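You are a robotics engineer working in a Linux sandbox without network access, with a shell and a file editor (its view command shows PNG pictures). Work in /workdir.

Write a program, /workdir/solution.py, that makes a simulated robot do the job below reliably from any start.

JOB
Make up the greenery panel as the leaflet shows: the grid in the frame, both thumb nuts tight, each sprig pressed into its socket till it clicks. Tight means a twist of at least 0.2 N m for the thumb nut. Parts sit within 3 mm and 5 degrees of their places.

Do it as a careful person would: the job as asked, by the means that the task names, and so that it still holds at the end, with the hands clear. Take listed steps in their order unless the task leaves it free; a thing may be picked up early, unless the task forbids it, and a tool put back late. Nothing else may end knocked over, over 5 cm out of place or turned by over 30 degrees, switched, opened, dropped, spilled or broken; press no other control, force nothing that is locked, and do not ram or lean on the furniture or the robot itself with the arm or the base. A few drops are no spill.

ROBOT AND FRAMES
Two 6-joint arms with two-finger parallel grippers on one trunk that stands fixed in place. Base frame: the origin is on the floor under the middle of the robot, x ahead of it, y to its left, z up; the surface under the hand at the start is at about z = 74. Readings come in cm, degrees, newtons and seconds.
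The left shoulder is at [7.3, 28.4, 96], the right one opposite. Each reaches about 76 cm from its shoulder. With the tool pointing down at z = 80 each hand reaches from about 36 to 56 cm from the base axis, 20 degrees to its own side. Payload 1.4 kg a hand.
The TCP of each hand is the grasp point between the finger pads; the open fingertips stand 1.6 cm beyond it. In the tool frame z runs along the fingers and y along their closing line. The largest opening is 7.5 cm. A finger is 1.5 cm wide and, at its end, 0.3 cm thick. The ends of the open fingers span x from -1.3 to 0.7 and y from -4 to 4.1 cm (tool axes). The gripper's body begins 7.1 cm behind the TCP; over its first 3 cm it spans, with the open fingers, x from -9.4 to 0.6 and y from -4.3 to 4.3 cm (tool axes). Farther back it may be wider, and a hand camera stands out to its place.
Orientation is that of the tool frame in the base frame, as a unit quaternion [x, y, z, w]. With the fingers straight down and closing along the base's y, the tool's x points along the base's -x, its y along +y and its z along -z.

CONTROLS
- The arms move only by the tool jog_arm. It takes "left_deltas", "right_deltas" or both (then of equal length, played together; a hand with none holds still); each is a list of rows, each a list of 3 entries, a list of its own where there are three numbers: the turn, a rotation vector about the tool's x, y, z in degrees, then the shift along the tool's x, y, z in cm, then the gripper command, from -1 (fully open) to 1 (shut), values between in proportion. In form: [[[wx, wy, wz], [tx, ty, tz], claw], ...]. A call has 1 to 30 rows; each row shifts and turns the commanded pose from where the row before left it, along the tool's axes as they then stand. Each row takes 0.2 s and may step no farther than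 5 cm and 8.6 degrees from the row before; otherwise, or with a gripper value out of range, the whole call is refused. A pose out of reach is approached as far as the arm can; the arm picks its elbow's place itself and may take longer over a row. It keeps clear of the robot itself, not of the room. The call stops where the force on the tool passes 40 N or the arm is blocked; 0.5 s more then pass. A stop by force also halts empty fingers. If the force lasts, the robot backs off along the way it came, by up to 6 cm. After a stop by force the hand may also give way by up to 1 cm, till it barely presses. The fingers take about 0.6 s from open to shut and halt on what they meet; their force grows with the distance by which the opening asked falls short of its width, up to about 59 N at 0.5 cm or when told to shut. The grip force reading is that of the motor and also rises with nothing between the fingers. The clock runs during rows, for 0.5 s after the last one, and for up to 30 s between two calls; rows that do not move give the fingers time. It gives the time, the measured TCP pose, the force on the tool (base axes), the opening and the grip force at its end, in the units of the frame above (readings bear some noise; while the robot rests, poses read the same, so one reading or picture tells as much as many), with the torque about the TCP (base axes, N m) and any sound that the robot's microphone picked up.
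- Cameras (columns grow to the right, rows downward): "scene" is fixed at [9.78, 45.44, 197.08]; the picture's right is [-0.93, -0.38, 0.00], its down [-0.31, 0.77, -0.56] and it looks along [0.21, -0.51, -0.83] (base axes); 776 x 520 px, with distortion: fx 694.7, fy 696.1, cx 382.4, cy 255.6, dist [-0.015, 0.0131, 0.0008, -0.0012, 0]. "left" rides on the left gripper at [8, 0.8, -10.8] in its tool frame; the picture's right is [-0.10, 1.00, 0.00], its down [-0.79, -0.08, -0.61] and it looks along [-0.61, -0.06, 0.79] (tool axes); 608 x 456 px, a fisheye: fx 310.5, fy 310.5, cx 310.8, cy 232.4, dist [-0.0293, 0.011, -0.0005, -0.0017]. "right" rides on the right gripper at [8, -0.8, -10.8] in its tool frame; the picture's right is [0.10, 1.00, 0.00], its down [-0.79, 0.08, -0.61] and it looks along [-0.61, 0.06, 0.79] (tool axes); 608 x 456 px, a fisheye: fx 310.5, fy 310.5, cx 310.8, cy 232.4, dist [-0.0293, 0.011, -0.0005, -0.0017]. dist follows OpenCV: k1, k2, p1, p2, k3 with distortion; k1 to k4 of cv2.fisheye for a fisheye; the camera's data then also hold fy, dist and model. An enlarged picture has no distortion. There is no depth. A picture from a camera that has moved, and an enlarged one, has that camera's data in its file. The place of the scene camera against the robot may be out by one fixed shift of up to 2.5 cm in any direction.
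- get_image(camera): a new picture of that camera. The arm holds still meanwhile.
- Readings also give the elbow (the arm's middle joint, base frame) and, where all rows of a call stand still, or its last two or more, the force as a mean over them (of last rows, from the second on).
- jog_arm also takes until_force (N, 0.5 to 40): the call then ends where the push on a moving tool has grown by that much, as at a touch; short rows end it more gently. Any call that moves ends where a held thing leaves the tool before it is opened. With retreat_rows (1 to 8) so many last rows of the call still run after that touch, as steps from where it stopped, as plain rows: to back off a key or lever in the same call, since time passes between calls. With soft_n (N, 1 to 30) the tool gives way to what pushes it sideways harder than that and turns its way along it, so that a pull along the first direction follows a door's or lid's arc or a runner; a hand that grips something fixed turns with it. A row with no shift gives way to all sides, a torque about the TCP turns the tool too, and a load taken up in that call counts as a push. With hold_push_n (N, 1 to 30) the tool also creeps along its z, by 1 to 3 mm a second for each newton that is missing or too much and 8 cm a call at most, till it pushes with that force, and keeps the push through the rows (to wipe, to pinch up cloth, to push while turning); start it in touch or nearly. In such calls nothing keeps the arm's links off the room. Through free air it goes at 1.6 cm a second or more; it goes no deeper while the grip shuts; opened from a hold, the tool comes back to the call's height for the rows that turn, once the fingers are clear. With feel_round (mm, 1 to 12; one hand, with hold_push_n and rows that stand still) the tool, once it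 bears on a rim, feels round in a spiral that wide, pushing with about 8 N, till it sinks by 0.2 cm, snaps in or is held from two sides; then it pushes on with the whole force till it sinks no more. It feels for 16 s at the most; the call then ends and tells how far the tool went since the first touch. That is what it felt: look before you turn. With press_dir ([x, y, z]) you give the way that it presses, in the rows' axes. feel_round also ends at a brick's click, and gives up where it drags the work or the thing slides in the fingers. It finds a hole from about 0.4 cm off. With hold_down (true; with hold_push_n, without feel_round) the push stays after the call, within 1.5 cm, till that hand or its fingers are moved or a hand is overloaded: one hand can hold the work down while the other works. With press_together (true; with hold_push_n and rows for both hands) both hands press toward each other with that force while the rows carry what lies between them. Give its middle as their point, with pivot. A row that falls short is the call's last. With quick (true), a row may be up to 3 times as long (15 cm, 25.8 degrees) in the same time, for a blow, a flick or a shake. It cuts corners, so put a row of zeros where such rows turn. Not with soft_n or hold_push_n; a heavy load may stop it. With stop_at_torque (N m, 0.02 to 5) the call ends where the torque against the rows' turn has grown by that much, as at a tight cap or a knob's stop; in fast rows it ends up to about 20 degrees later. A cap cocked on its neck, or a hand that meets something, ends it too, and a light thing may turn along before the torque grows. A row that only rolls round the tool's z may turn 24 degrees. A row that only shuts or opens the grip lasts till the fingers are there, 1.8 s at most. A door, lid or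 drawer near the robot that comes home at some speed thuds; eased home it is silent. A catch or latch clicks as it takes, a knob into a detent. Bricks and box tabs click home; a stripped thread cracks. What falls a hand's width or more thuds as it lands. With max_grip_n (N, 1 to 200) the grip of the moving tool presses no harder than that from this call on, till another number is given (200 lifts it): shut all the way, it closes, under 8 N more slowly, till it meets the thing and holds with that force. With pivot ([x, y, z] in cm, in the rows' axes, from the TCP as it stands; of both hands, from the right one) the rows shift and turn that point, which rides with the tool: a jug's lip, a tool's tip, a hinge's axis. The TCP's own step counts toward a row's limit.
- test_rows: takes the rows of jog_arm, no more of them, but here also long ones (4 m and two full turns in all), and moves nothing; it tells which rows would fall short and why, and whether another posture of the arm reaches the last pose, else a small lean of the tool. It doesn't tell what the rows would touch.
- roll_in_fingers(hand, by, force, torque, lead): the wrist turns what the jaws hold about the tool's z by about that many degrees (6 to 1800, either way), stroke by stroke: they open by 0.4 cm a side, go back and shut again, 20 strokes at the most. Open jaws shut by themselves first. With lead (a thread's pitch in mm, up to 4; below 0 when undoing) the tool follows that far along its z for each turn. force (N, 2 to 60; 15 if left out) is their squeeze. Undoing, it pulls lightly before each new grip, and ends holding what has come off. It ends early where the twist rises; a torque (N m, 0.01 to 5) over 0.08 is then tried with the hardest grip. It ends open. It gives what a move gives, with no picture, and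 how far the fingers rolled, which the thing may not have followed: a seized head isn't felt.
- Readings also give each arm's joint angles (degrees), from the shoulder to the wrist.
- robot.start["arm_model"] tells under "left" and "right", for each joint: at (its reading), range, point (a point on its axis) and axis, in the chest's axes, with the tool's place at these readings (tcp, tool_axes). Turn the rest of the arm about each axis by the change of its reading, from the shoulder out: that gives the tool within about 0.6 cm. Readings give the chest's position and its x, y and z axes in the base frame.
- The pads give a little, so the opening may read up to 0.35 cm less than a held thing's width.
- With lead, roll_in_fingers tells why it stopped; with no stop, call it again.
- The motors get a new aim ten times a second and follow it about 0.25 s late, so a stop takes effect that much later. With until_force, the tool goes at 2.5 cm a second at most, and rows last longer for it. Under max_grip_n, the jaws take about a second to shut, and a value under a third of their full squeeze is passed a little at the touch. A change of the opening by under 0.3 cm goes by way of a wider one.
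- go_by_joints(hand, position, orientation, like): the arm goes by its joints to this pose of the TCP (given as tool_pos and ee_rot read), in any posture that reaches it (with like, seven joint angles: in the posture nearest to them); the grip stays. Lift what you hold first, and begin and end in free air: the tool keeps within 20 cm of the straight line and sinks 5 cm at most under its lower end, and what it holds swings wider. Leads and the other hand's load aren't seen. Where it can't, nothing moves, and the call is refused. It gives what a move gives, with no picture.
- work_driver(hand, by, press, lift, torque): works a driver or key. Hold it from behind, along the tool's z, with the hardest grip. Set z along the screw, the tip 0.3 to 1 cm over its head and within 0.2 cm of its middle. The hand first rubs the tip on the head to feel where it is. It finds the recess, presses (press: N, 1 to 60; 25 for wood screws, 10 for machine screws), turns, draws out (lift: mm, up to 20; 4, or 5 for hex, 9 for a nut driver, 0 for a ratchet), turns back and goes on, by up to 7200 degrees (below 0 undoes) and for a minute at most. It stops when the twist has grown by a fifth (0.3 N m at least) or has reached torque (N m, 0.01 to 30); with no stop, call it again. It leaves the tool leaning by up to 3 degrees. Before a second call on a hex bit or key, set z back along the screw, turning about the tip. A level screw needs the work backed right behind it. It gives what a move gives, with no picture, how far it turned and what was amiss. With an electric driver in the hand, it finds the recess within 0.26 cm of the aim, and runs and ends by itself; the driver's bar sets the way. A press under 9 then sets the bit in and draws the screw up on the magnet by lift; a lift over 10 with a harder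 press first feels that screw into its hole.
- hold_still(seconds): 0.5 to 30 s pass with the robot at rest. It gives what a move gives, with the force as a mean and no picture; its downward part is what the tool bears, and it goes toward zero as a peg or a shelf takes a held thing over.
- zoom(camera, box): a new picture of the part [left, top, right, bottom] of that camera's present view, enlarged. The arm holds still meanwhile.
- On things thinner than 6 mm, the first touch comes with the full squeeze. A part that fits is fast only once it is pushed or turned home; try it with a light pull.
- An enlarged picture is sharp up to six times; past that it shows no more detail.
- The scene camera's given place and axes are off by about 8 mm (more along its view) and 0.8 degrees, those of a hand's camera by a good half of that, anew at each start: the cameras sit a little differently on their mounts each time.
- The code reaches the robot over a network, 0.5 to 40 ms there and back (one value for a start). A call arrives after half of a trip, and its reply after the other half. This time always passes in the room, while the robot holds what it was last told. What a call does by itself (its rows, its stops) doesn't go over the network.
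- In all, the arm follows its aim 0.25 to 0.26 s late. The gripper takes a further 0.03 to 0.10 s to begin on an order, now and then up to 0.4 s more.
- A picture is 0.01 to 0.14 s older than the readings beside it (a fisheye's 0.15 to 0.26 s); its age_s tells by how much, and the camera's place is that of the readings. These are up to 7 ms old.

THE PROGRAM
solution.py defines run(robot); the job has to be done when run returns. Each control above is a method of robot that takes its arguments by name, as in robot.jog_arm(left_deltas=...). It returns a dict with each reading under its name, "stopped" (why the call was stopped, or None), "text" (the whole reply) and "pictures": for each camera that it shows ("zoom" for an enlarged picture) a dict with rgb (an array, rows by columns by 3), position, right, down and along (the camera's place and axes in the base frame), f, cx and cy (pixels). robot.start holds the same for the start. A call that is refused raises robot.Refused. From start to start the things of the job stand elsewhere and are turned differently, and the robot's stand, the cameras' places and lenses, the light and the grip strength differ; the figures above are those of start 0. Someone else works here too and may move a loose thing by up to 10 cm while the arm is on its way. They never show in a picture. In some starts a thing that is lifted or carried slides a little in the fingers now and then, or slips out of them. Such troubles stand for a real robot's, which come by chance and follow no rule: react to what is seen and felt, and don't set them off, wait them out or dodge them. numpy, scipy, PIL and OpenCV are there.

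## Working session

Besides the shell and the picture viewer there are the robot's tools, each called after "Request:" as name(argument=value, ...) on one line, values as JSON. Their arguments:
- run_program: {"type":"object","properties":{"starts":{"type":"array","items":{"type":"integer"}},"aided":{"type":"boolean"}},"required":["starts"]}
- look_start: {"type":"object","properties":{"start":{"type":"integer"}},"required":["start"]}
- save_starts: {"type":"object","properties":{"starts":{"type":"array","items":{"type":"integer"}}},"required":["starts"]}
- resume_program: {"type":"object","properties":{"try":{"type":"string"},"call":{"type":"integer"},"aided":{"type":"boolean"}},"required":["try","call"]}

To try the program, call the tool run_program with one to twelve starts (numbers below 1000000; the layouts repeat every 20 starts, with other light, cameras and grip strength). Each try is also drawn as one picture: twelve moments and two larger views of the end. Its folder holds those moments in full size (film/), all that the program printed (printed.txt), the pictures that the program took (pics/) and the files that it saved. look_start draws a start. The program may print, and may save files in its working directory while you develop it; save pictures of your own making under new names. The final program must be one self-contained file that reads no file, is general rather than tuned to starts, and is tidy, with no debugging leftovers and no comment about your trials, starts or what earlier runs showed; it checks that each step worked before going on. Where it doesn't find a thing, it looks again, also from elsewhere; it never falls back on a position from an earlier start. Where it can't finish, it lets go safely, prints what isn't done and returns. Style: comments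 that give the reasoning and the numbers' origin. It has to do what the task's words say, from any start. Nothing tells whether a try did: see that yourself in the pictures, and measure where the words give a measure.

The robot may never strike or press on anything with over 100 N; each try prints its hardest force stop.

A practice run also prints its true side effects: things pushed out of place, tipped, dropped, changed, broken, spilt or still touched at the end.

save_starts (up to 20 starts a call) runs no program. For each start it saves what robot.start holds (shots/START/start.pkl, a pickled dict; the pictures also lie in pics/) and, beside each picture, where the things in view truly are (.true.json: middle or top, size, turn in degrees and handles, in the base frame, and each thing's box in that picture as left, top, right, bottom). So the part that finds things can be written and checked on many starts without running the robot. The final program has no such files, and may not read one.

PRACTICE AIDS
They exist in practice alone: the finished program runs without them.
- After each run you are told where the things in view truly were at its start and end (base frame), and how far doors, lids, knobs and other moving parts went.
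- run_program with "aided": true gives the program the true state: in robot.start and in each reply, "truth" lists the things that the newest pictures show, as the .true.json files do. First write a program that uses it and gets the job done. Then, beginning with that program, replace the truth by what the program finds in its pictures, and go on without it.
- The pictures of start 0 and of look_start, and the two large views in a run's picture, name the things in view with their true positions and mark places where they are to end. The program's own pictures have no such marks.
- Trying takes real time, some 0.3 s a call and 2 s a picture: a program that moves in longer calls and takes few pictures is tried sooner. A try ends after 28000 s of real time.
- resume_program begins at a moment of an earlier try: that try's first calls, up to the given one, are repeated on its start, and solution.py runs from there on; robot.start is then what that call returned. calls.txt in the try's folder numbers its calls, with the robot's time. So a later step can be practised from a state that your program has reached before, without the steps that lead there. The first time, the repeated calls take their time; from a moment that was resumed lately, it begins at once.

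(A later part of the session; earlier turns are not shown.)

```bash
cd /workdir; ls; ls src dev runs; wc -l src/*; cat solution.py; cat dev/exp.py; cat dev/build.sh
```

```text
dev
pics
runs
shots
solution.py
src
start0
view
dev:
__pycache__
base.py
build.sh
ed.py
errm.py
exp.py
gridfit.py
lay.py
mont.py
sol.py
t1.py
t2.py
t3.py
t4.py
t5.py
util.py

runs:
002_start12
002_start14
003_start32
004_start12
004_start13
005_start14
006_start0
006_start11
006_start19
006_start8
007_start1
007_start5
007_start8
008_start1
009_start1
010_start1

src:
10_core.py
20_parts.py
30_kin.py
40_pic.py
50_fit.py
60_arm.py
70_world.py
80_cell.py
90_job.py
  106 src/10_core.py
   38 src/20_parts.py
  110 src/30_kin.py
  159 src/40_pic.py
  272 src/50_fit.py
  171 src/60_arm.py
  132 src/70_world.py
  149 src/80_cell.py
   33 src/90_job.py
 1170 total
import sys; sys.path.insert(0,'/workdir/dev')
from exp import *
def run(robot):
    J,arm=job1(robot)
    nut=min([t for t in J.things if t.kind==NUT],key=lambda t:t.centre[0])
    pics=list(J.views(arm,nut.centre,19,2,(-15,0,15)))
    f=Fit(pics,Nut,lambda x:shift(nut.centre+x),[1,1,.3],(.9,.5,.25,.15)); print('nut',f.count,f.support,f.T[:3,3]); nut.centre=f.T[:3,3]
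    T=pinch(HEADINGS,0*HEADINGS,nut.centre-.75*UP); c=J.cost(arm,T,3.8,nut); T=T[c.argmin()]; print(c.min())
    arm.set_gap(3.8); J.travel(arm,raised(T,2.5)); arm.settle(raised(T,2.5),.12); arm.move(T,.5); arm.settle(T,.1); say(arm,'down')
    arm.shut(25); say(arm,'shut'); H=inv(arm.T)@shift(nut.centre); J.things.remove(nut)
    stud=min((apply(J.grid.T,[x,0,STUD_TOP-FRAME_FLOOR]) for x in (STUD_X,-STUD_X)),key=lambda p:p[1])
    T=pinch(HEADINGS,0*HEADINGS,stud+.65*UP); T=T[J.reach(arm,T).argmax()]; T=pinch(0.,0.,stud+.65*UP)
    J.travel(arm,raised(T,.8))
    p=arm.look(); z=arm.zoom((arm.T@H)[:3,3],3)
    g=Fit([p],Grid,lambda x:nudge(J.grid.T,x),[.15,.15,.2,.15,.15,.06],(.4,.25,.15)); print('grid',g.count,g.x)
    f=Fit([z],Nut,lambda x:nudge(arm.T@H,x),[3,3,.01,.2,.2,.08],(.4,.25,.15)); H=inv(arm.T)@f.T; print('held',f.count,f.x,H[:3,3],H[:3,2])
    stud=apply(g.T@inv(J.grid.T),stud)
    T=shift(stud-apply(T@H,-1.4*UP))@T
    print(arm.settle(raised(T,.25),.08)); say(arm,'hover'); print(T[:3,3])
    arm.jog([(ZERO,ZERO)]*10,hold_push_n=4); say(arm,'push'); arm.zoom(stud,3)
    for k in range(3):
        arm.read(robot.roll_in_fingers(hand='right',by=1800,lead=1.0,torque=0.3)); say(arm,'roll'); arm.zoom(stud,3)
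        if k==0: save(J,'job.pkl',robot)
from util import *
def survey(robot):
    arms={h:Arm(robot,h) for h in SIDE}; pics={h:[] for h in SIDE}
    for h,a in arms.items():
        s=SIDE[h]
        st=[(50,22,96,-20,0),(45,36,104,25,25),(20,36,104,-30,20),(0,22,96,25,0),(-15,37,104,20,28),(-40,34,104,-10,15),(-35,22,96,-15,0)]
        for az,r,z,hd,ln in st:
            a.follow(a.sweep(a.T,a.station(s*az,r,z,s*hd,ln)),4.5,8.5); a.jog([(ZERO,ZERO)]); pics[h].append(a.look())
    return arms,pics
def strip(o):
    if isinstance(o,Picture):
        for k in ('smooth','colours','clear'): o.__dict__.pop(k,None)
        o.masks={}
class P(pickle.Pickler):
    def persistent_id(s,o):
        strip(o)
        return 'robot' if o is s.robot and o is not None else None
def save(o,f,robot=None):
    with open(f,'wb') as fh: p=P(fh); p.robot=robot; p.dump(o)
def restore(f,robot=None):
    u=pickle.Unpickler(open(f,'rb')); u.persistent_load=lambda i:robot; return u.load()
def say(arm,tag=''):
    r=arm.reply; h=arm.hand
    extra=[l for l in r['text'].split('\n') if not l.startswith(('left_','right_','chest','time_s'))]
    print(tag,'t',r['time_s'],'p',arm.T[:3,3],'F',r.get(h+'_mean force',r[h+'_wrist_force']),'M',r[h+'_moment'],'gap',arm.gap,r[h+'_grasp_force'],'|',' '.join(extra)[:420])
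def d6(T): return np.r_[rotvec(T[:3,:3]),T[:3,3]]
def job1(robot):
    J=restore('/workdir/runs/007_start1/job.pkl',robot); J2,D=restore('/workdir/runs/009_start1/d.pkl')
    for a in J.arms: a.errors.values=np.r_[a.errors.values,0,0,0]
    arm=J.arms[1]; J.grid=Panel(Grid,J.frame.T,74.9)
    for e in D['panel']: e[0].arm=arm; J.sight(e[0],J.grid)
    J.calibration.solve()
    K={k.name:k for k in (NUT,*PLANTING)}
    for t in J.things: t.kind=K[t.kind.name]
    return J,arm
#!/bin/bash
cd /workdir; cat src/*.py > dev/sol.py
```

```bash
cd /workdir; cat src/10_core.py src/20_parts.py src/30_kin.py src/40_pic.py
```

```text
import itertools
from collections import namedtuple
from functools import cached_property

import cv2
import numpy as np
from scipy import ndimage
from scipy.optimize import least_squares
from scipy.spatial.transform import Rotation

# ---------------------------------------------------------------------------
# Geometry (cm and degrees throughout; a pose is a 4 x 4 matrix)
# ---------------------------------------------------------------------------

ZERO, UP = np.zeros(3), np.array([0.0, 0.0, 1.0])


def norm(v):
    return np.linalg.norm(v, axis=-1)


def unit(v):
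    v = np.asarray(v, float)
    return v / (norm(v)[..., None] + 1e-12)


def sind(angle):
    return np.sin(np.radians(angle))


def cosd(angle):
    return np.cos(np.radians(angle))


def atan2d(y, x):
    return np.degrees(np.arctan2(y, x))


def angle_between(a, b):
    return atan2d(norm(np.cross(a, b)), np.sum(a * b, -1))


def rot(vector):
    return Rotation.from_rotvec(vector, degrees=True).as_matrix()


def rotvec(matrix):
    return Rotation.from_matrix(matrix).as_rotvec(degrees=True)


def about(axis, angle):
    """Rotation matrices about the x, y or z axis (0, 1, 2), for any array of angles."""
    i, j = (axis + 1) % 3, (axis + 2) % 3
    R = np.zeros(np.shape(angle) + (3, 3))
    R[..., axis, axis] = 1
    R[..., i, i] = R[..., j, j] = cosd(angle)
    R[..., j, i] = sind(angle)
    R[..., i, j] = -R[..., j, i]
    return R


def swing(a, b):
    """The smallest rotation that takes direction a to direction b."""
    return rot(unit(np.cross(a, b) + [1e-9, 0, 0]) * angle_between(a, b))


def pose(R, p):
    T = np.zeros(np.broadcast_shapes(np.shape(R)[:-2], np.shape(p)[:-1]) + (4, 4))
    T[..., :3, :3], T[..., :3, 3], T[..., 3, 3] = R, p, 1
    return T


def shift(p):
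    return pose(np.eye(3), p)


def flat_pose(x, y, yaw, z):
    return pose(about(2, yaw), [x, y, z])


def yaw_of(T):
    return atan2d(T[..., 1, 0], T[..., 0, 0])


def inv(T):
    Rt = np.swapaxes(T[..., :3, :3], -1, -2)
    return pose(Rt, -(Rt @ T[..., :3, 3:])[..., 0])


def apply(T, points):
    """Points carried by one pose, or (n x 3) points by each of several poses."""
    if T.ndim == 2:
        return np.asarray(points, float) @ T[:3, :3].T + T[:3, 3]
    return np.asarray(points, float) @ np.swapaxes(T[..., :3, :3], -1, -2) + T[..., None, :3, 3]


def nudge(T, x):
    """T turned by x[:3] and shifted by x[3:6] in its own axes."""
    return T @ pose(rot(x[:3]), x[3:6])


def lattice(*axes):
    """All combinations of the given values, one per row."""
    return np.stack(np.meshgrid(*axes, indexing="ij"), -1).reshape(-1, len(axes)).astype(float)


# ---------------------------------------------------------------------------
# The parts. Sizes were measured in enlarged pictures; each origin is the
# middle of the part's underside, with x along its long side.
# ---------------------------------------------------------------------------

TABLE = 74.0                       # height of the work surface, as the task gives it

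FRAME_OUTER = (14.5, 9.78)         # half length and half width
FRAME_INNER = (13.0, 8.26)
FRAME_RIM, FRAME_FLOOR = 2.08, 0.9  # heights of the rim and of the back board

PITCH, ROW = 6.8, 5.89             # the sockets form equilateral triangles
GRID_BORDER = (12.6, 7.9)          # middle lines of the outer bars
BAR = 0.31                         # width and height of a bar
SOCKET_RADIUS, SOCKET_TOP = 0.65, 1.77
STUD_X = 11.22                      # the eyes and the studs lie on the long middle line
STUD_TOP = 2.7
EYE_RADIUS, EYE_TOP = 0.85, 0.8

# Nuts and sprigs: colour, how many there are, the head's radius, and its middle over the foot.
Kind = namedtuple("Kind", "name colour count radius height")
NUT = Kind("thumb nut", "yellow", 2, 1.25, 1.4)
WHITE = Kind("white sprig", "white", 1, 2.15, 3.6)
YELLOW = Kind("yellow sprig", "yellow", 4, 2.3, 3.6)
PURPLE = Kind("purple sprig", "purple", 2, 2.15, 3.6)
BOXWOOD = Kind("boxwood sprig", "boxwood", 4, 2.15, 3.6)

# The leaflet's steps 4 to 7 with the sockets of its view from above. The pattern is the
# same after half a turn, so it does not matter which way round the grid lies.
PLANTING = {
    WHITE: [(0, 0)],
    YELLOW: [(PITCH, 0), (-PITCH, 0), (PITCH / 2, ROW), (-PITCH / 2, -ROW)],
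    PURPLE: [(-PITCH / 2, ROW), (PITCH / 2, -ROW)],
    BOXWOOD: [(1.5 * PITCH, ROW), (1.5 * PITCH, -ROW), (-1.5 * PITCH, ROW), (-1.5 * PITCH, -ROW)],
}
SOCKETS = np.array([socket for sockets in PLANTING.values() for socket in sockets], float)


# ---------------------------------------------------------------------------
# Arm kinematics. Lengths and ranges are those of robot.start["arm_model"].
# ---------------------------------------------------------------------------

SIDE = {"left": -1, "right": 1}    # the two arms' joints 1, 5 and 6 count in opposite senses
UPPER_ARM, FOREARM, WRIST, CRANK = 26.40, 25.22, 7.40, 13.76
WRIST_TO_TCP = np.array([4.40, 0.0, 16.63])
# The elbow is straight at CRANK degrees; it is kept a little bent, away from that singularity.
JOINT_LOW = np.array([-148.0, -88.0, 20.0, -88.0, 2.0, -118.0])
JOINT_HIGH = np.array([173.0, 118.0, 175.0, 88.0, 178.0, 118.0])


def shoulder(hand):
    return np.array([6.0, -30.0 * SIDE[hand], 96.0])


def forward(hand, q):
    """TCP poses for joint angles (... x 6)."""
    q, side = np.asarray(q, float), SIDE[hand]
    links = np.cumsum(q[..., 1:4], -1) - [0, CRANK, 0]
    lengths = np.array([UPPER_ARM, FOREARM, WRIST])
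    radius, heading = 2.0 + sind(links) @ lengths, side * q[..., 0]
    wrist = np.stack([radius * cosd(heading), radius * sind(heading), cosd(links) @ lengths], -1)
    R = (about(2, heading) @ about(1, links[..., 2])
         @ about(0, side * (q[..., 4] - 90)) @ about(2, side * q[..., 5]))
    return pose(R, shoulder(hand) + wrist + R @ WRIST_TO_TCP)


def inverse(hand, T):
    """Joint angles for TCP poses; the elbow comes out straight where a pose is too far."""
    R, side = T[..., :3, :3], SIDE[hand]
    wrist = T[..., :3, 3] - R @ WRIST_TO_TCP - shoulder(hand)
    heading = atan2d(wrist[..., 1], wrist[..., 0])
    local = about(2, -heading) @ R
    pitch = atan2d(local[..., 0, 2], local[..., 2, 2]) % 360
    lean = -np.degrees(np.arcsin(np.clip(local[..., 1, 2], -1, 1)))
    roll = atan2d(local[..., 1, 0], local[..., 1, 1])
    r = norm(wrist[..., :2]) - 2.0 - WRIST * sind(pitch)
    z = wrist[..., 2] - WRIST * cosd(pitch)
    cosine = np.clip((r * r + z * z - UPPER_ARM ** 2 - FOREARM ** 2) / (2 * UPPER_ARM * FOREARM), -1, 1)
    bend = np.degrees(np.arccos(cosine))
    upper = atan2d(r, z) - atan2d(FOREARM * sind(bend), UPPER_ARM + FOREARM * cosine)
    elbow = bend + CRANK
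    return np.stack([side * heading, upper, elbow, pitch - upper - elbow, 90 + side * lean, side * roll], -1)


def joint_margin(q):
    return np.minimum(q - JOINT_LOW, JOINT_HIGH - q).min(-1)


def hand_axes(heading, lean):
    """Fingers that close along a level line and lean from straight down toward the heading.

    The camera is on the side away from the heading, so a lean brings it lower.
    """
    return about(2, heading) @ about(1, 180.0 - np.asarray(lean))


def nominal_mount(hand):
    """The hand camera's pose in the tool frame, as the task gives it."""
    side = SIDE[hand]
    along = unit([-0.609, 0.060 * side, 0.791])
    down = unit(np.cross(along, [0.0975 * side, 0.995, 0.0]))
    return pose(np.column_stack([np.cross(down, along), down, along]), [8.0, -0.8 * side, -10.8])


class ArmErrors:
    """How an arm truly stands for given motor readings.

    The numbers are the joints' offsets, their sag under the arm's weight, the turn and shift
    of the arm's foot, the turn of the camera about the fingertips, a scale, and a shift of the
    hand on the wrist. Fitted to views of the grid and the frame they bring the readings' error
    from degrees and centimetres down to about 0.2 degrees and 0.1 cm. SPREAD is the size to be
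    expected of each.
    """
    SPREAD = np.array([1, 1, 1, 3, 2, 2, 0.5, 0.5, 0.6, 0.4, 0.5, 0.6, 0.3, 0.5, 0.5, 0.4, 0.2, 0.3, 0.1, 0.002,
                       0.15, 0.1, 0.05])

    def __init__(self, hand):
        self.hand = hand
        self.values = np.zeros(len(self.SPREAD))
        self.mount_at_tips = nominal_mount(hand)

    def tool(self, q, values=None):
        x = self.values if values is None else values
        links = np.cumsum(q[..., 1:4], -1) - [0, CRANK, 0]
        upper, fore, tool = np.moveaxis(sind(links), -1, 0)
        # Each joint sags with the level reach of the links beyond it.
        levers = np.stack([1.3 * upper + fore + 0.3 * tool, fore + 0.3 * tool, tool,
                           cosd(q[..., 4]) * cosd(links[..., 2])], -1)
        bent = q + x[:6]
        bent[..., 1:5] += x[6:10] * levers
        foot = shoulder(self.hand)
        T = pose(rot(x[10:13]), x[13:16]) @ shift(-foot) @ forward(self.hand, bent) @ shift(x[20:23])
        T[..., :3, 3] = foot + T[..., :3, 3] * (1 + x[19])
        return T

    def mount(self, values=None):
        x = self.values if values is None else values
        return pose(rot(x[16:19]), Fingers.TIP) @ shift(-Fingers.TIP) @ self.mount_at_tips

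    def reading(self, T):
        """The pose to command so that the tool truly stands at T."""
        aim = T
        for _ in range(3):
            q = inverse(self.hand, aim)
            aim = forward(self.hand, q) @ inv(self.tool(q)) @ T
        return aim


# ---------------------------------------------------------------------------
# Pictures and colours
# ---------------------------------------------------------------------------

def log_colour(rgb):
    """log(R/G), log(B/G) and log brightness; shade changes only the last of them."""
    logs = np.log(rgb + 4.0)       # the 4 calms the grain of nearly black pixels
    return np.stack([logs[..., 0] - logs[..., 1], logs[..., 2] - logs[..., 1], logs[..., 1]], -1)


def table_colour(rgb):
    """The table is the bluest large thing in view; its colour takes out a camera's cast."""
    colours = log_colour(cv2.GaussianBlur(rgb.astype(np.float32), (0, 0), 1.0)).reshape(-1, 3)
    colours = colours[(colours[:, 2] > 3.6) & (np.abs(colours[:, 1]) < 0.3)]
    blueness = colours[:, 1] - colours[:, 0]
    return np.median(colours[blueness > np.percentile(blueness, 97) - 0.12], 0)


def above(value, limit, width):
    """A soft 'value > limit', from 0 to 1."""
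    return np.clip(0.5 + (value - limit) / width, 0.0, 1.0)


def likeness(colours, name):
    """How much colours, taken relative to the table's, look like the named material (0 to 1).

    Typical (red, blue) values: hand and grid (0.16, -0.15), white flower and paper
    (0.16, -0.26), wood (0.38, -0.54), yellow grass and brass (0.35, -1.3), boxwood
    (-0.25, -0.9), purple (0.45, 0.5). The limits lie halfway between neighbours.
    """
    red, blue, light = np.moveaxis(colours, -1, 0)
    if name == "table":
        return above(blue - red, -0.17, 0.1) * above(0.2, np.hypot(red, blue), 0.06)
    if name == "hand":
        return above(0.14, np.hypot(red - 0.16, blue + 0.15), 0.1) * above(-0.1, light, 0.3)
    if name == "wood":
        return above(red, 0.26, 0.1) * above(-0.27, blue, 0.1) * above(blue, -0.85, 0.15)
    if name == "yellow":
        return above(-0.82, blue, 0.2) * above(red, 0.15, 0.1) * above(0.65, red, 0.1)
    if name == "boxwood":
        return above(-0.25, blue, 0.15) * above(0.03, red, 0.1)
    if name == "purple":
        return above(red + blue, 0.33, 0.2) * above(blue, -0.05, 0.1)
    if name == "white":
        return above(0.11, np.abs(red - 0.16), 0.06) * above(0.17, np.abs(blue + 0.31), 0.06)
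    raise ValueError(name)


def sample(image, uv):
    """The image's values at pixel positions (... x 2), interpolated."""
    flat = np.clip(uv, -1e4, 1e4).reshape(-1, 2).astype(np.float32)
    count = len(flat)
    flat = np.pad(flat, ((0, 1000 - count % 1000), (0, 0))).reshape(-1, 1000, 2)
    values = cv2.remap(image, flat, None, cv2.INTER_LINEAR, borderMode=cv2.BORDER_REPLICATE)
    return values.reshape((-1,) + image.shape[2:])[:count].reshape(uv.shape[:-1] + image.shape[2:])


def finger_corners(side, gap):
    """Corners of one finger's plate in the tool frame: straight toward the camera, slanted behind."""
    outline = [(0.7, 1.6, 0.3), (-0.45, 1.6, 0.3), (-4.3, -3.0, 1.0), (-7.0, -6.5, 1.6), (0.7, -6.5, 2.3)]
    return np.array([(x, side * (gap / 2 + y), z) for x, z, thick in outline for y in (0, thick)])


HAND_BODY = lattice([-11.5, 0.9], [-5.0, 5.0], [-6.3, -10.5])


class Picture:
    """A picture with its lens; T is the camera's pose as well as it is known."""

    def __init__(self, data, tint, arm=None):
        self.rgb, self.tint, self.arm = data["rgb"], tint, arm
        self.size = np.array(self.rgb.shape[1::-1])
        self.focal = np.array([data["f"], data.get("fy", data["f"])])
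        self.centre = np.array([data["cx"], data["cy"]]) - 0.5    # given from the pixels' corners
        self.model, self.dist = data.get("model"), data.get("dist")
        axes = np.column_stack([data["right"], data["down"], data["along"]])
        self.stand = pose(Rotation.from_matrix(axes).as_matrix(), data["position"])
        if arm:
            self.q, self.gap = arm.q, arm.gap
        self.masks = {}

    @property
    def T(self):
        return self.arm.errors.tool(self.q) @ self.arm.errors.mount() if self.arm else self.stand

    def pixels(self, P):
        """Pixel positions of points given in the camera's axes."""
        k = self.dist
        if self.model == "fisheye":
            r = np.hypot(P[..., 0], P[..., 1]) + 1e-9
            theta = np.arctan2(r, P[..., 2])
            xy = P[..., :2] * (theta * self.fisheye_gain(theta) / r)[..., None]
        else:
            xy = P[..., :2] / np.maximum(P[..., 2:], 1e-2)
            if self.model:
                x, y = xy[..., 0], xy[..., 1]
                r2 = np.minimum(x * x + y * y, 1.0)
                gain = 1 + r2 * (k[0] + r2 * (k[1] + r2 * k[4]))
                xy = np.stack([x * gain + 2 * k[2] * x * y + k[3] * (r2 + 2 * x * x),
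                               y * gain + k[2] * (r2 + 2 * y * y) + 2 * k[3] * x * y], -1)
        return xy * self.focal + self.centre

    def fisheye_gain(self, theta):
        k, t2 = self.dist, np.minimum(theta, 1.4) ** 2
        return 1 + t2 * (k[0] + t2 * (k[1] + t2 * (k[2] + t2 * k[3])))

    def rays(self, uv):
        """Unit lines of sight, in the camera's axes, through pixel positions."""
        xy = (np.asarray(uv, float) - self.centre) / self.focal
        if self.model == "fisheye":
            r = theta = norm(xy)[..., None] + 1e-9
            for _ in range(5):
                theta = r / self.fisheye_gain(theta)
            return np.concatenate([xy / r * np.sin(theta), np.cos(theta)], -1)
        ray = np.concatenate([xy, np.ones_like(xy[..., :1])], -1)
        for _ in range(3 if self.model else 0):
            ray[..., :2] += xy - (self.pixels(ray) - self.centre) / self.focal
        return unit(ray)

    def project(self, points):
        return self.pixels(apply(inv(self.T), points))

    def on_plane(self, uv, z):
        T = self.T
        ray = self.rays(uv) @ T[:3, :3].T
        return T[:3, 3] + ray * ((z - T[2, 3]) / ray[..., 2:])

    @cached_property
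    def smooth(self):
        return cv2.GaussianBlur(self.rgb.astype(np.float32), (0, 0), 0.8 if self.model else 1.3)

    @cached_property
    def colours(self):
        return (log_colour(self.smooth) - self.tint).astype(np.float32)

    def mask(self, name):
        if name not in self.masks:
            self.masks[name] = likeness(self.colours, name).astype(np.float32)
        return self.masks[name]

    @cached_property
    def clear(self):
        """1 where the picture shows the room, 0 at its border and on the camera's own hand."""
        clear = np.zeros(self.size[::-1], np.uint8)
        clear[2:-2, 2:-2] = 1
        if self.model == "fisheye":      # its corners are black
            clear &= cv2.circle(np.zeros_like(clear), tuple(self.centre.astype(int).tolist()), 332, 1, -1)
        if self.arm:
            to_camera = inv(self.arm.errors.mount())
            for corners in (finger_corners(1, self.gap), finger_corners(-1, self.gap), HAND_BODY):
                for triangle in itertools.combinations(apply(to_camera, corners), 3):
                    rim = np.linspace(triangle, np.roll(triangle, -1, 0), 4, False, axis=1).reshape(-1, 3)
                    cv2.fillPoly(clear, [np.clip(self.pixels(rim), -3e4, 3e4).astype(np.int32)], 0)
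        return clear.astype(np.float32)

    def sees(self, uv):
        return sample(self.clear, uv) > 0.99
```

```bash
cd /workdir; cat src/50_fit.py
```

```text
# ---------------------------------------------------------------------------
# Fitting the parts' outlines to pictures
# ---------------------------------------------------------------------------
# A shape has outline(eye): points on its visible edges as seen from eye, with the direction
# of the edge and the outward side at each; and contrast(points, inner, outer): how much the
# colours on the two sides of an edge look like its own at those points.

def straight(a, b, outward, spacing, trim=0.0):
    """Outline rows (point, direction, outward) along the line from a to b."""
    a, b = np.asarray(a, float), np.asarray(b, float)
    length, along = norm(b - a), unit(b - a)
    steps = np.linspace(trim, length - trim, max(2, round((length - 2 * trim) / spacing)))
    return np.array([(a + t * along, along, outward) for t in steps])


def arc(centre, radius, toward, span, count):
    """Outline rows on a level circle, within span degrees of the direction toward."""
    outward = about(2, np.linspace(-span, span, count)) @ unit(np.multiply(toward, [1, 1, 0]))
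    return np.stack([centre + radius * outward, np.cross(UP, outward), outward], 1)


def flanks(eye, foot, top, radius, spacing):
    """Outline rows on both sides of a cylinder."""
    side = unit(np.cross(np.subtract(top, foot), eye - foot))
    return np.concatenate([straight(foot + radius * s, top + radius * s, s, spacing) for s in (side, -side)])


def find_edges(pic, shape, T, reach):
    """Search across a shape's outline (at pose T in the camera's axes) for its true edges.

    Returns the outline points that were found, for each the normal of the plane through the
    camera and the edge, and the number of points that were in view.
    """
    rows = shape.outline(inv(T)[:3, 3])
    points = apply(T, rows[:, 0])
    across = unit(np.cross(points, rows[:, 1] @ T[:3, :3].T))
    across *= np.sign(np.sum(across * (rows[:, 2] @ T[:3, :3].T), 1))[:, None]
    # Samples lie half a blur width apart; the two sides' colours are read four samples off.
    step = np.median(norm(points)) / pic.focal[0] * (0.5 if pic.model else 1.2)
    half = int(max(reach / step, 3)) + 4
    offsets = np.arange(-half, half + 1) * step
    uv = pic.pixels(points[:, None] + across[:, None] * offsets[:, None])
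    rgb = sample(pic.smooth, uv)
    colours = log_colour(rgb) - pic.tint
    slope = norm(rgb[:, 5:-3] - rgb[:, 3:-5])
    in_view = pic.sees(uv) | shape.is_hand
    fitting = shape.contrast(rows[:, 0], colours[:, :-8], colours[:, 8:]) * in_view[:, :-8] * in_view[:, 8:]
    peak = (slope[:, 1:-1] >= slope[:, :-2]) & (slope[:, 1:-1] > slope[:, 2:])
    merit = peak * (fitting * slope)[:, 1:-1] * (1 - 0.5 * (offsets[5:-5] / offsets[-5]) ** 2)
    n, best = np.arange(len(rows)), merit.argmax(1) + 1
    found = (merit.max(1) > 0) & (fitting[n, best] > 0.5)
    before, at, after = slope[n, best - 1], slope[n, best], slope[n, best + 1]
    offset = offsets[best + 4] + 0.5 * step * (before - after) / np.minimum(before - 2 * at + after, -1e-6)
    sight = unit(points + across * offset[:, None])
    normals = unit(across - sight * np.sum(across * sight, 1)[:, None])
    return rows[found, 0], normals[found], int(np.sum(in_view[:, half - 4] & in_view[:, half + 4]))


class Fit:
    """The pose place(x) that lays a shape's outline on its edges in the pictures.

    x is held near 0 within spread. reaches are the search widths, round by round. The pose is
    in the frame in which the cameras are given (the room if they are left out). support is
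    the share of the visible outline that lies on edges, count the number of such points.
    """

    def __init__(self, pics, shape, place, spread, reaches, cameras=None):
        views = [inv(T) for T in cameras or [pic.T for pic in pics]]
        spread = np.asarray(spread, float)
        x = np.zeros(len(spread))
        for reach in reaches:
            found = [find_edges(pic, shape, view @ place(x * spread), reach) for pic, view in zip(pics, views)]
            distance = np.mean([norm((view @ place(x * spread))[:3, 3]) for view in views])
            scale = reach / 5 / distance

            def misses(y):
                T = place(y * spread)
                return np.concatenate([np.sum(unit(apply(view @ T, points)) * normals, 1)
                                       for view, (points, normals, _) in zip(views, found)]) / scale

            for _ in range(4):     # Gauss-Newton steps in which stray edges count for little
                miss = misses(x)
                slopes = np.column_stack([(misses(x + d) - miss) / 1e-4 for d in np.eye(len(x)) * 1e-4])
                weighted = slopes.T / (1 + miss ** 2) / 10     # about 10 neighbours share one error
                x = x - np.linalg.solve(weighted @ slopes + np.eye(len(x)), weighted @ miss + x)
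        self.x, self.T = x * spread, place(x * spread)
        self.covariance = np.linalg.inv(weighted @ slopes + np.eye(len(x))) * np.outer(spread, spread)
        self.count = int(np.sum(np.abs(misses(x)) < 2))
        self.support = self.count / max(1, sum(seen for _, _, seen in found))


class Fingers:
    """The outline of the open fingers' last 2.5 cm, in the tool frame."""
    is_hand = True
    TIP = np.array([0.7, 0.0, 1.6])     # midway between the corners nearest the camera
    # Each edge: its ends, with y counted from the pad, and its outward side.
    EDGES = [((0.7, 0.33, 1.3), (0.7, 0.78, -1.1), (0, 1, 0)), ((0.7, 0.1, 1.62), (0.7, 0.2, 1.62), (0.8, 0, 0.6)),
             ((0.6, 0, 1.51), (-0.3, 0, 1.45), (0, -1, 0)), ((-0.42, 0, 1.33), (-2.0, 0, -0.62), (0, -1, 0))]

    def __init__(self, gap):
        rows = np.concatenate([straight(a, b, out, 0.2) for a, b, out in self.EDGES])
        rows[:, 0, 1] += gap / 2
        self.rows = np.concatenate([rows, rows * [1, -1, 1]])

    def outline(self, eye):
        return self.rows

    @staticmethod
    def contrast(points, inner, outer):
        return (likeness(inner, "hand") * above(norm(outer - inner), 0.18, 0.1)
                * above(outer[..., 2], inner[..., 2], 0.2))


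def find_mount(hand, pics):
    """The camera's true pose in the tool frame, from where the fingers show in its pictures."""
    fingers, mount = Fingers(pics[0].gap), nominal_mount(hand)
    grey = np.mean([pic.mask("hand") for pic in pics], 0)     # the background changes, the fingers stay
    sideways = np.arange(-1.4, 1.41, 0.07)                    # three times the mount's usual error
    shifts = lattice(sideways, sideways, np.arange(-1.8, 1.81, 0.3)) @ mount[:3, :3].T
    inner, outer = (sample(grey, pics[0].pixels(apply(inv(mount), shifts[:, None] + fingers.rows[:, 0]
                                                      + d * fingers.rows[:, 2]))) for d in (-0.12, 0.12))
    tip = fingers.TIP + shifts[(inner - outer).mean(1).argmax()]
    fit = Fit(pics, fingers, lambda x: pose(about(2, x[3]), tip + x[:3]) @ shift(-fingers.TIP),
              [0.3] * 4, (0.2, 0.12, 0.08), [mount] * len(pics))
    return inv(fit.T) @ mount if fit.support > 0.4 else None


class Frame:
    """The wooden frame: its outline, that of its back board within the rim, and the studs."""
    is_hand = False
    cue_height = 1.5

    @staticmethod
    def outline(eye):
        rows = []
        for axis, sign in itertools.product((0, 1), (1, -1)):
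            out, along = np.eye(3)[axis] * sign, np.eye(3)[1 - axis]
            # A wall that faces the eye is seen down to its foot; otherwise its top edge shows.
            for half, z in ((FRAME_OUTER, 0.0 if eye @ out > FRAME_OUTER[axis] else FRAME_RIM),
                            (FRAME_INNER, FRAME_RIM if eye @ out > FRAME_INNER[axis] else FRAME_FLOOR)):
                middle, end = out * half[axis] + UP * z, along * half[1 - axis]
                edge = straight(middle - end, middle + end, out, 0.5, 0.6)
                if z == 0.0:       # a grey stop on the table hides the middle of each side's foot
                    edge = edge[np.abs(edge[:, 0] @ along) > 0.68 * half[1 - axis]]
                rows.append(edge)
        rows += [flanks(eye, (x, 0, FRAME_FLOOR + 0.1), (x, 0, STUD_TOP - 0.2), 0.28, 0.1) for x in (STUD_X, -STUD_X)]
        return np.concatenate(rows)

    @staticmethod
    def contrast(points, inner, outer):
        outside = np.any(np.abs(points[:, :2]) > np.add(FRAME_INNER, 0.5), 1)[:, None]
        stud = np.all(np.abs(points[:, :2]) < [STUD_X + 0.5, 0.5], 1)[:, None]
        brown_in, brown_out = (above(side[..., 0], 0.26, 0.1) for side in (inner, outer))
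        lighter = inner[..., 2] - outer[..., 2]
        return np.select([stud, outside], [(1 - brown_in) * brown_out * above(lighter, -0.5, 0.2),
                                           brown_in * (1 - brown_out)], brown_in * brown_out * above(lighter, 0.1, 0.1))

    @staticmethod
    def cue(pic, uv):
        return sample(pic.mask("wood") - pic.mask("table"), uv)

    @staticmethod
    def pattern(xy):
        beyond = (np.abs(xy) - FRAME_OUTER).max(-1)
        return (beyond < 0) * np.where(beyond > -3, 1.0, 0.3) - (beyond > 0) * (beyond < 3)


def grid_bars():
    """The grid's long bars as outline rows on their middle lines, clear of the sockets."""
    (x, y), z, rows = GRID_BORDER, BAR / 2, []
    for side in (1, -1):
        inner = [((0, 0), (side * PITCH, 0)), ((side * PITCH, 0), (side * STUD_X, 0))]
        for k in (-PITCH, 0, PITCH):
            corners = [(k, 0), (k - PITCH / 2, side * ROW), (k + PITCH / 2, side * ROW)]
            inner += itertools.combinations(corners, 2)
        border = [((-x, side * y), (x, side * y)), ((side * x, -y), (side * x, y))]
        for bars, trim in ((inner, 1.3), (border, 0.6)):
            rows += [straight((*a, z), (*b, z), unit([a[1] - b[1], b[0] - a[0], 0]), 0.7, trim) for a, b in bars]
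    return np.concatenate(rows)


class Grid:
    """The lattice grid: both edges of its dark bars, and the far rims of its sockets and eyes."""
    is_hand = False
    cue_height = BAR / 2
    BARS = grid_bars()

    @classmethod
    def outline(cls, eye):
        middle, along, side = cls.BARS.transpose(1, 0, 2)
        facing = np.sign(np.sum((eye - middle) * side, 1))[:, None]
        corner = (side - facing * UP) * BAR / 2
        rows = [np.stack([middle + s * corner, along, s * side], 1) for s in (1, -1)]
        tops = [((*xy, SOCKET_TOP), SOCKET_RADIUS) for xy in SOCKETS]
        tops += [((x, 0, EYE_TOP), EYE_RADIUS) for x in (STUD_X, -STUD_X)]
        return np.concatenate(rows + [arc(top, radius, top - eye, 90, 7) for top, radius in tops])

    @staticmethod
    def contrast(points, inner, outer):
        return above(outer[..., 2] - inner[..., 2], 0.25, 0.2)

    @staticmethod
    def cue(pic, uv):
        light = sample(pic.colours, uv)[..., 2]
        return np.minimum(cv2.morphologyEx(light, cv2.MORPH_BLACKHAT, np.ones((7, 7))), 0.6)

    @classmethod
    def pattern(cls, xy):
        distance = norm(xy[..., None, :] - cls.BARS[:, 0, :2]).min(-1)
        ridge, near = np.exp(-(distance / 0.7) ** 2), distance < 2.5
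        return (ridge - ridge[near].mean()) * near


class Nut:
    """The outline of a thumb nut's head, about the head's middle."""
    is_hand = False

    @staticmethod
    def outline(eye):
        return np.concatenate([arc(0.6 * UP, 1.22, -eye, 90, 30), arc(-0.6 * UP, 1.22, eye, 90, 20),
                               flanks(eye, -0.5 * UP, 0.5 * UP, 1.22, 0.2)])

    @staticmethod
    def contrast(points, inner, outer):
        return above(outer[..., 1] - inner[..., 1], 0.25, 0.2) * above(inner[..., 0], 0.05, 0.1)


class Head:
    """A sprig's head, taken for a ball."""
    is_hand = False

    def __init__(self, kind):
        self.kind = kind

    def outline(self, eye):
        rows = arc(ZERO, self.kind.radius, (1, 0, 0), 177, 60)
        return rows @ swing(UP, eye).T

    def contrast(self, points, inner, outer):
        return likeness(inner, self.kind.colour) * (1 - likeness(outer, self.kind.colour))


def match_from_above(pic, shape, z, near=None, within=6.0):
    """Rough pose of the frame or grid: its pattern is tried on the picture laid flat."""
    cell, half = 0.5, 42           # 21 cm from the middle holds either pattern at any turn
    if near is None:               # everything that the arms can reach
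        low, high, yaws = np.array([10.0, -70.0]), np.array([75.0, 70.0]), np.arange(0, 180, 4)
    else:
        low, high, yaws = near[:2, 3] - within, near[:2, 3] + within, yaw_of(near) + np.arange(-9, 10, 3)
    xs, ys = (np.arange(a - half * cell, b + half * cell, cell / 2) - cell / 4 for a, b in zip(low, high))
    xs, ys = xs[:len(xs) // 2 * 2], ys[:len(ys) // 2 * 2]
    uv = pic.project(lattice(xs, ys, [z + shape.cue_height])).reshape(len(xs), len(ys), 2)
    cue = cv2.resize(shape.cue(pic, uv) * pic.sees(uv), None, fx=0.5, fy=0.5, interpolation=cv2.INTER_AREA)
    span = np.arange(-half, half + 1)
    cells = lattice(span, span).reshape(len(span), len(span), 2)
    pattern = shape.pattern(cells * cell).astype(np.float32)
    best = (-np.inf, None)
    for yaw in yaws:
        turned = sample(pattern, (cells @ about(2, yaw)[:2, :2])[..., ::-1] + half)
        scores = cv2.matchTemplate(cue, turned, cv2.TM_CCORR)
        if scores.max() > best[0]:
            place = low + np.array(np.unravel_index(scores.argmax(), scores.shape)) * cell
            best = (scores.max(), flat_pose(*place, yaw, z))
    return best[1]


def fit_panel(pic, shape, guess, reaches=(1.5, 1.0, 0.6, 0.35, 0.2)):
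    """The frame's or grid's pose in one picture, or None if too little of it is made out."""
    fit = Fit([pic], shape, lambda x: nudge(guess, x), [3, 3, 3, 2, 2, 2], reaches)
    return fit if fit.count > 120 and fit.support > 0.55 else None
```

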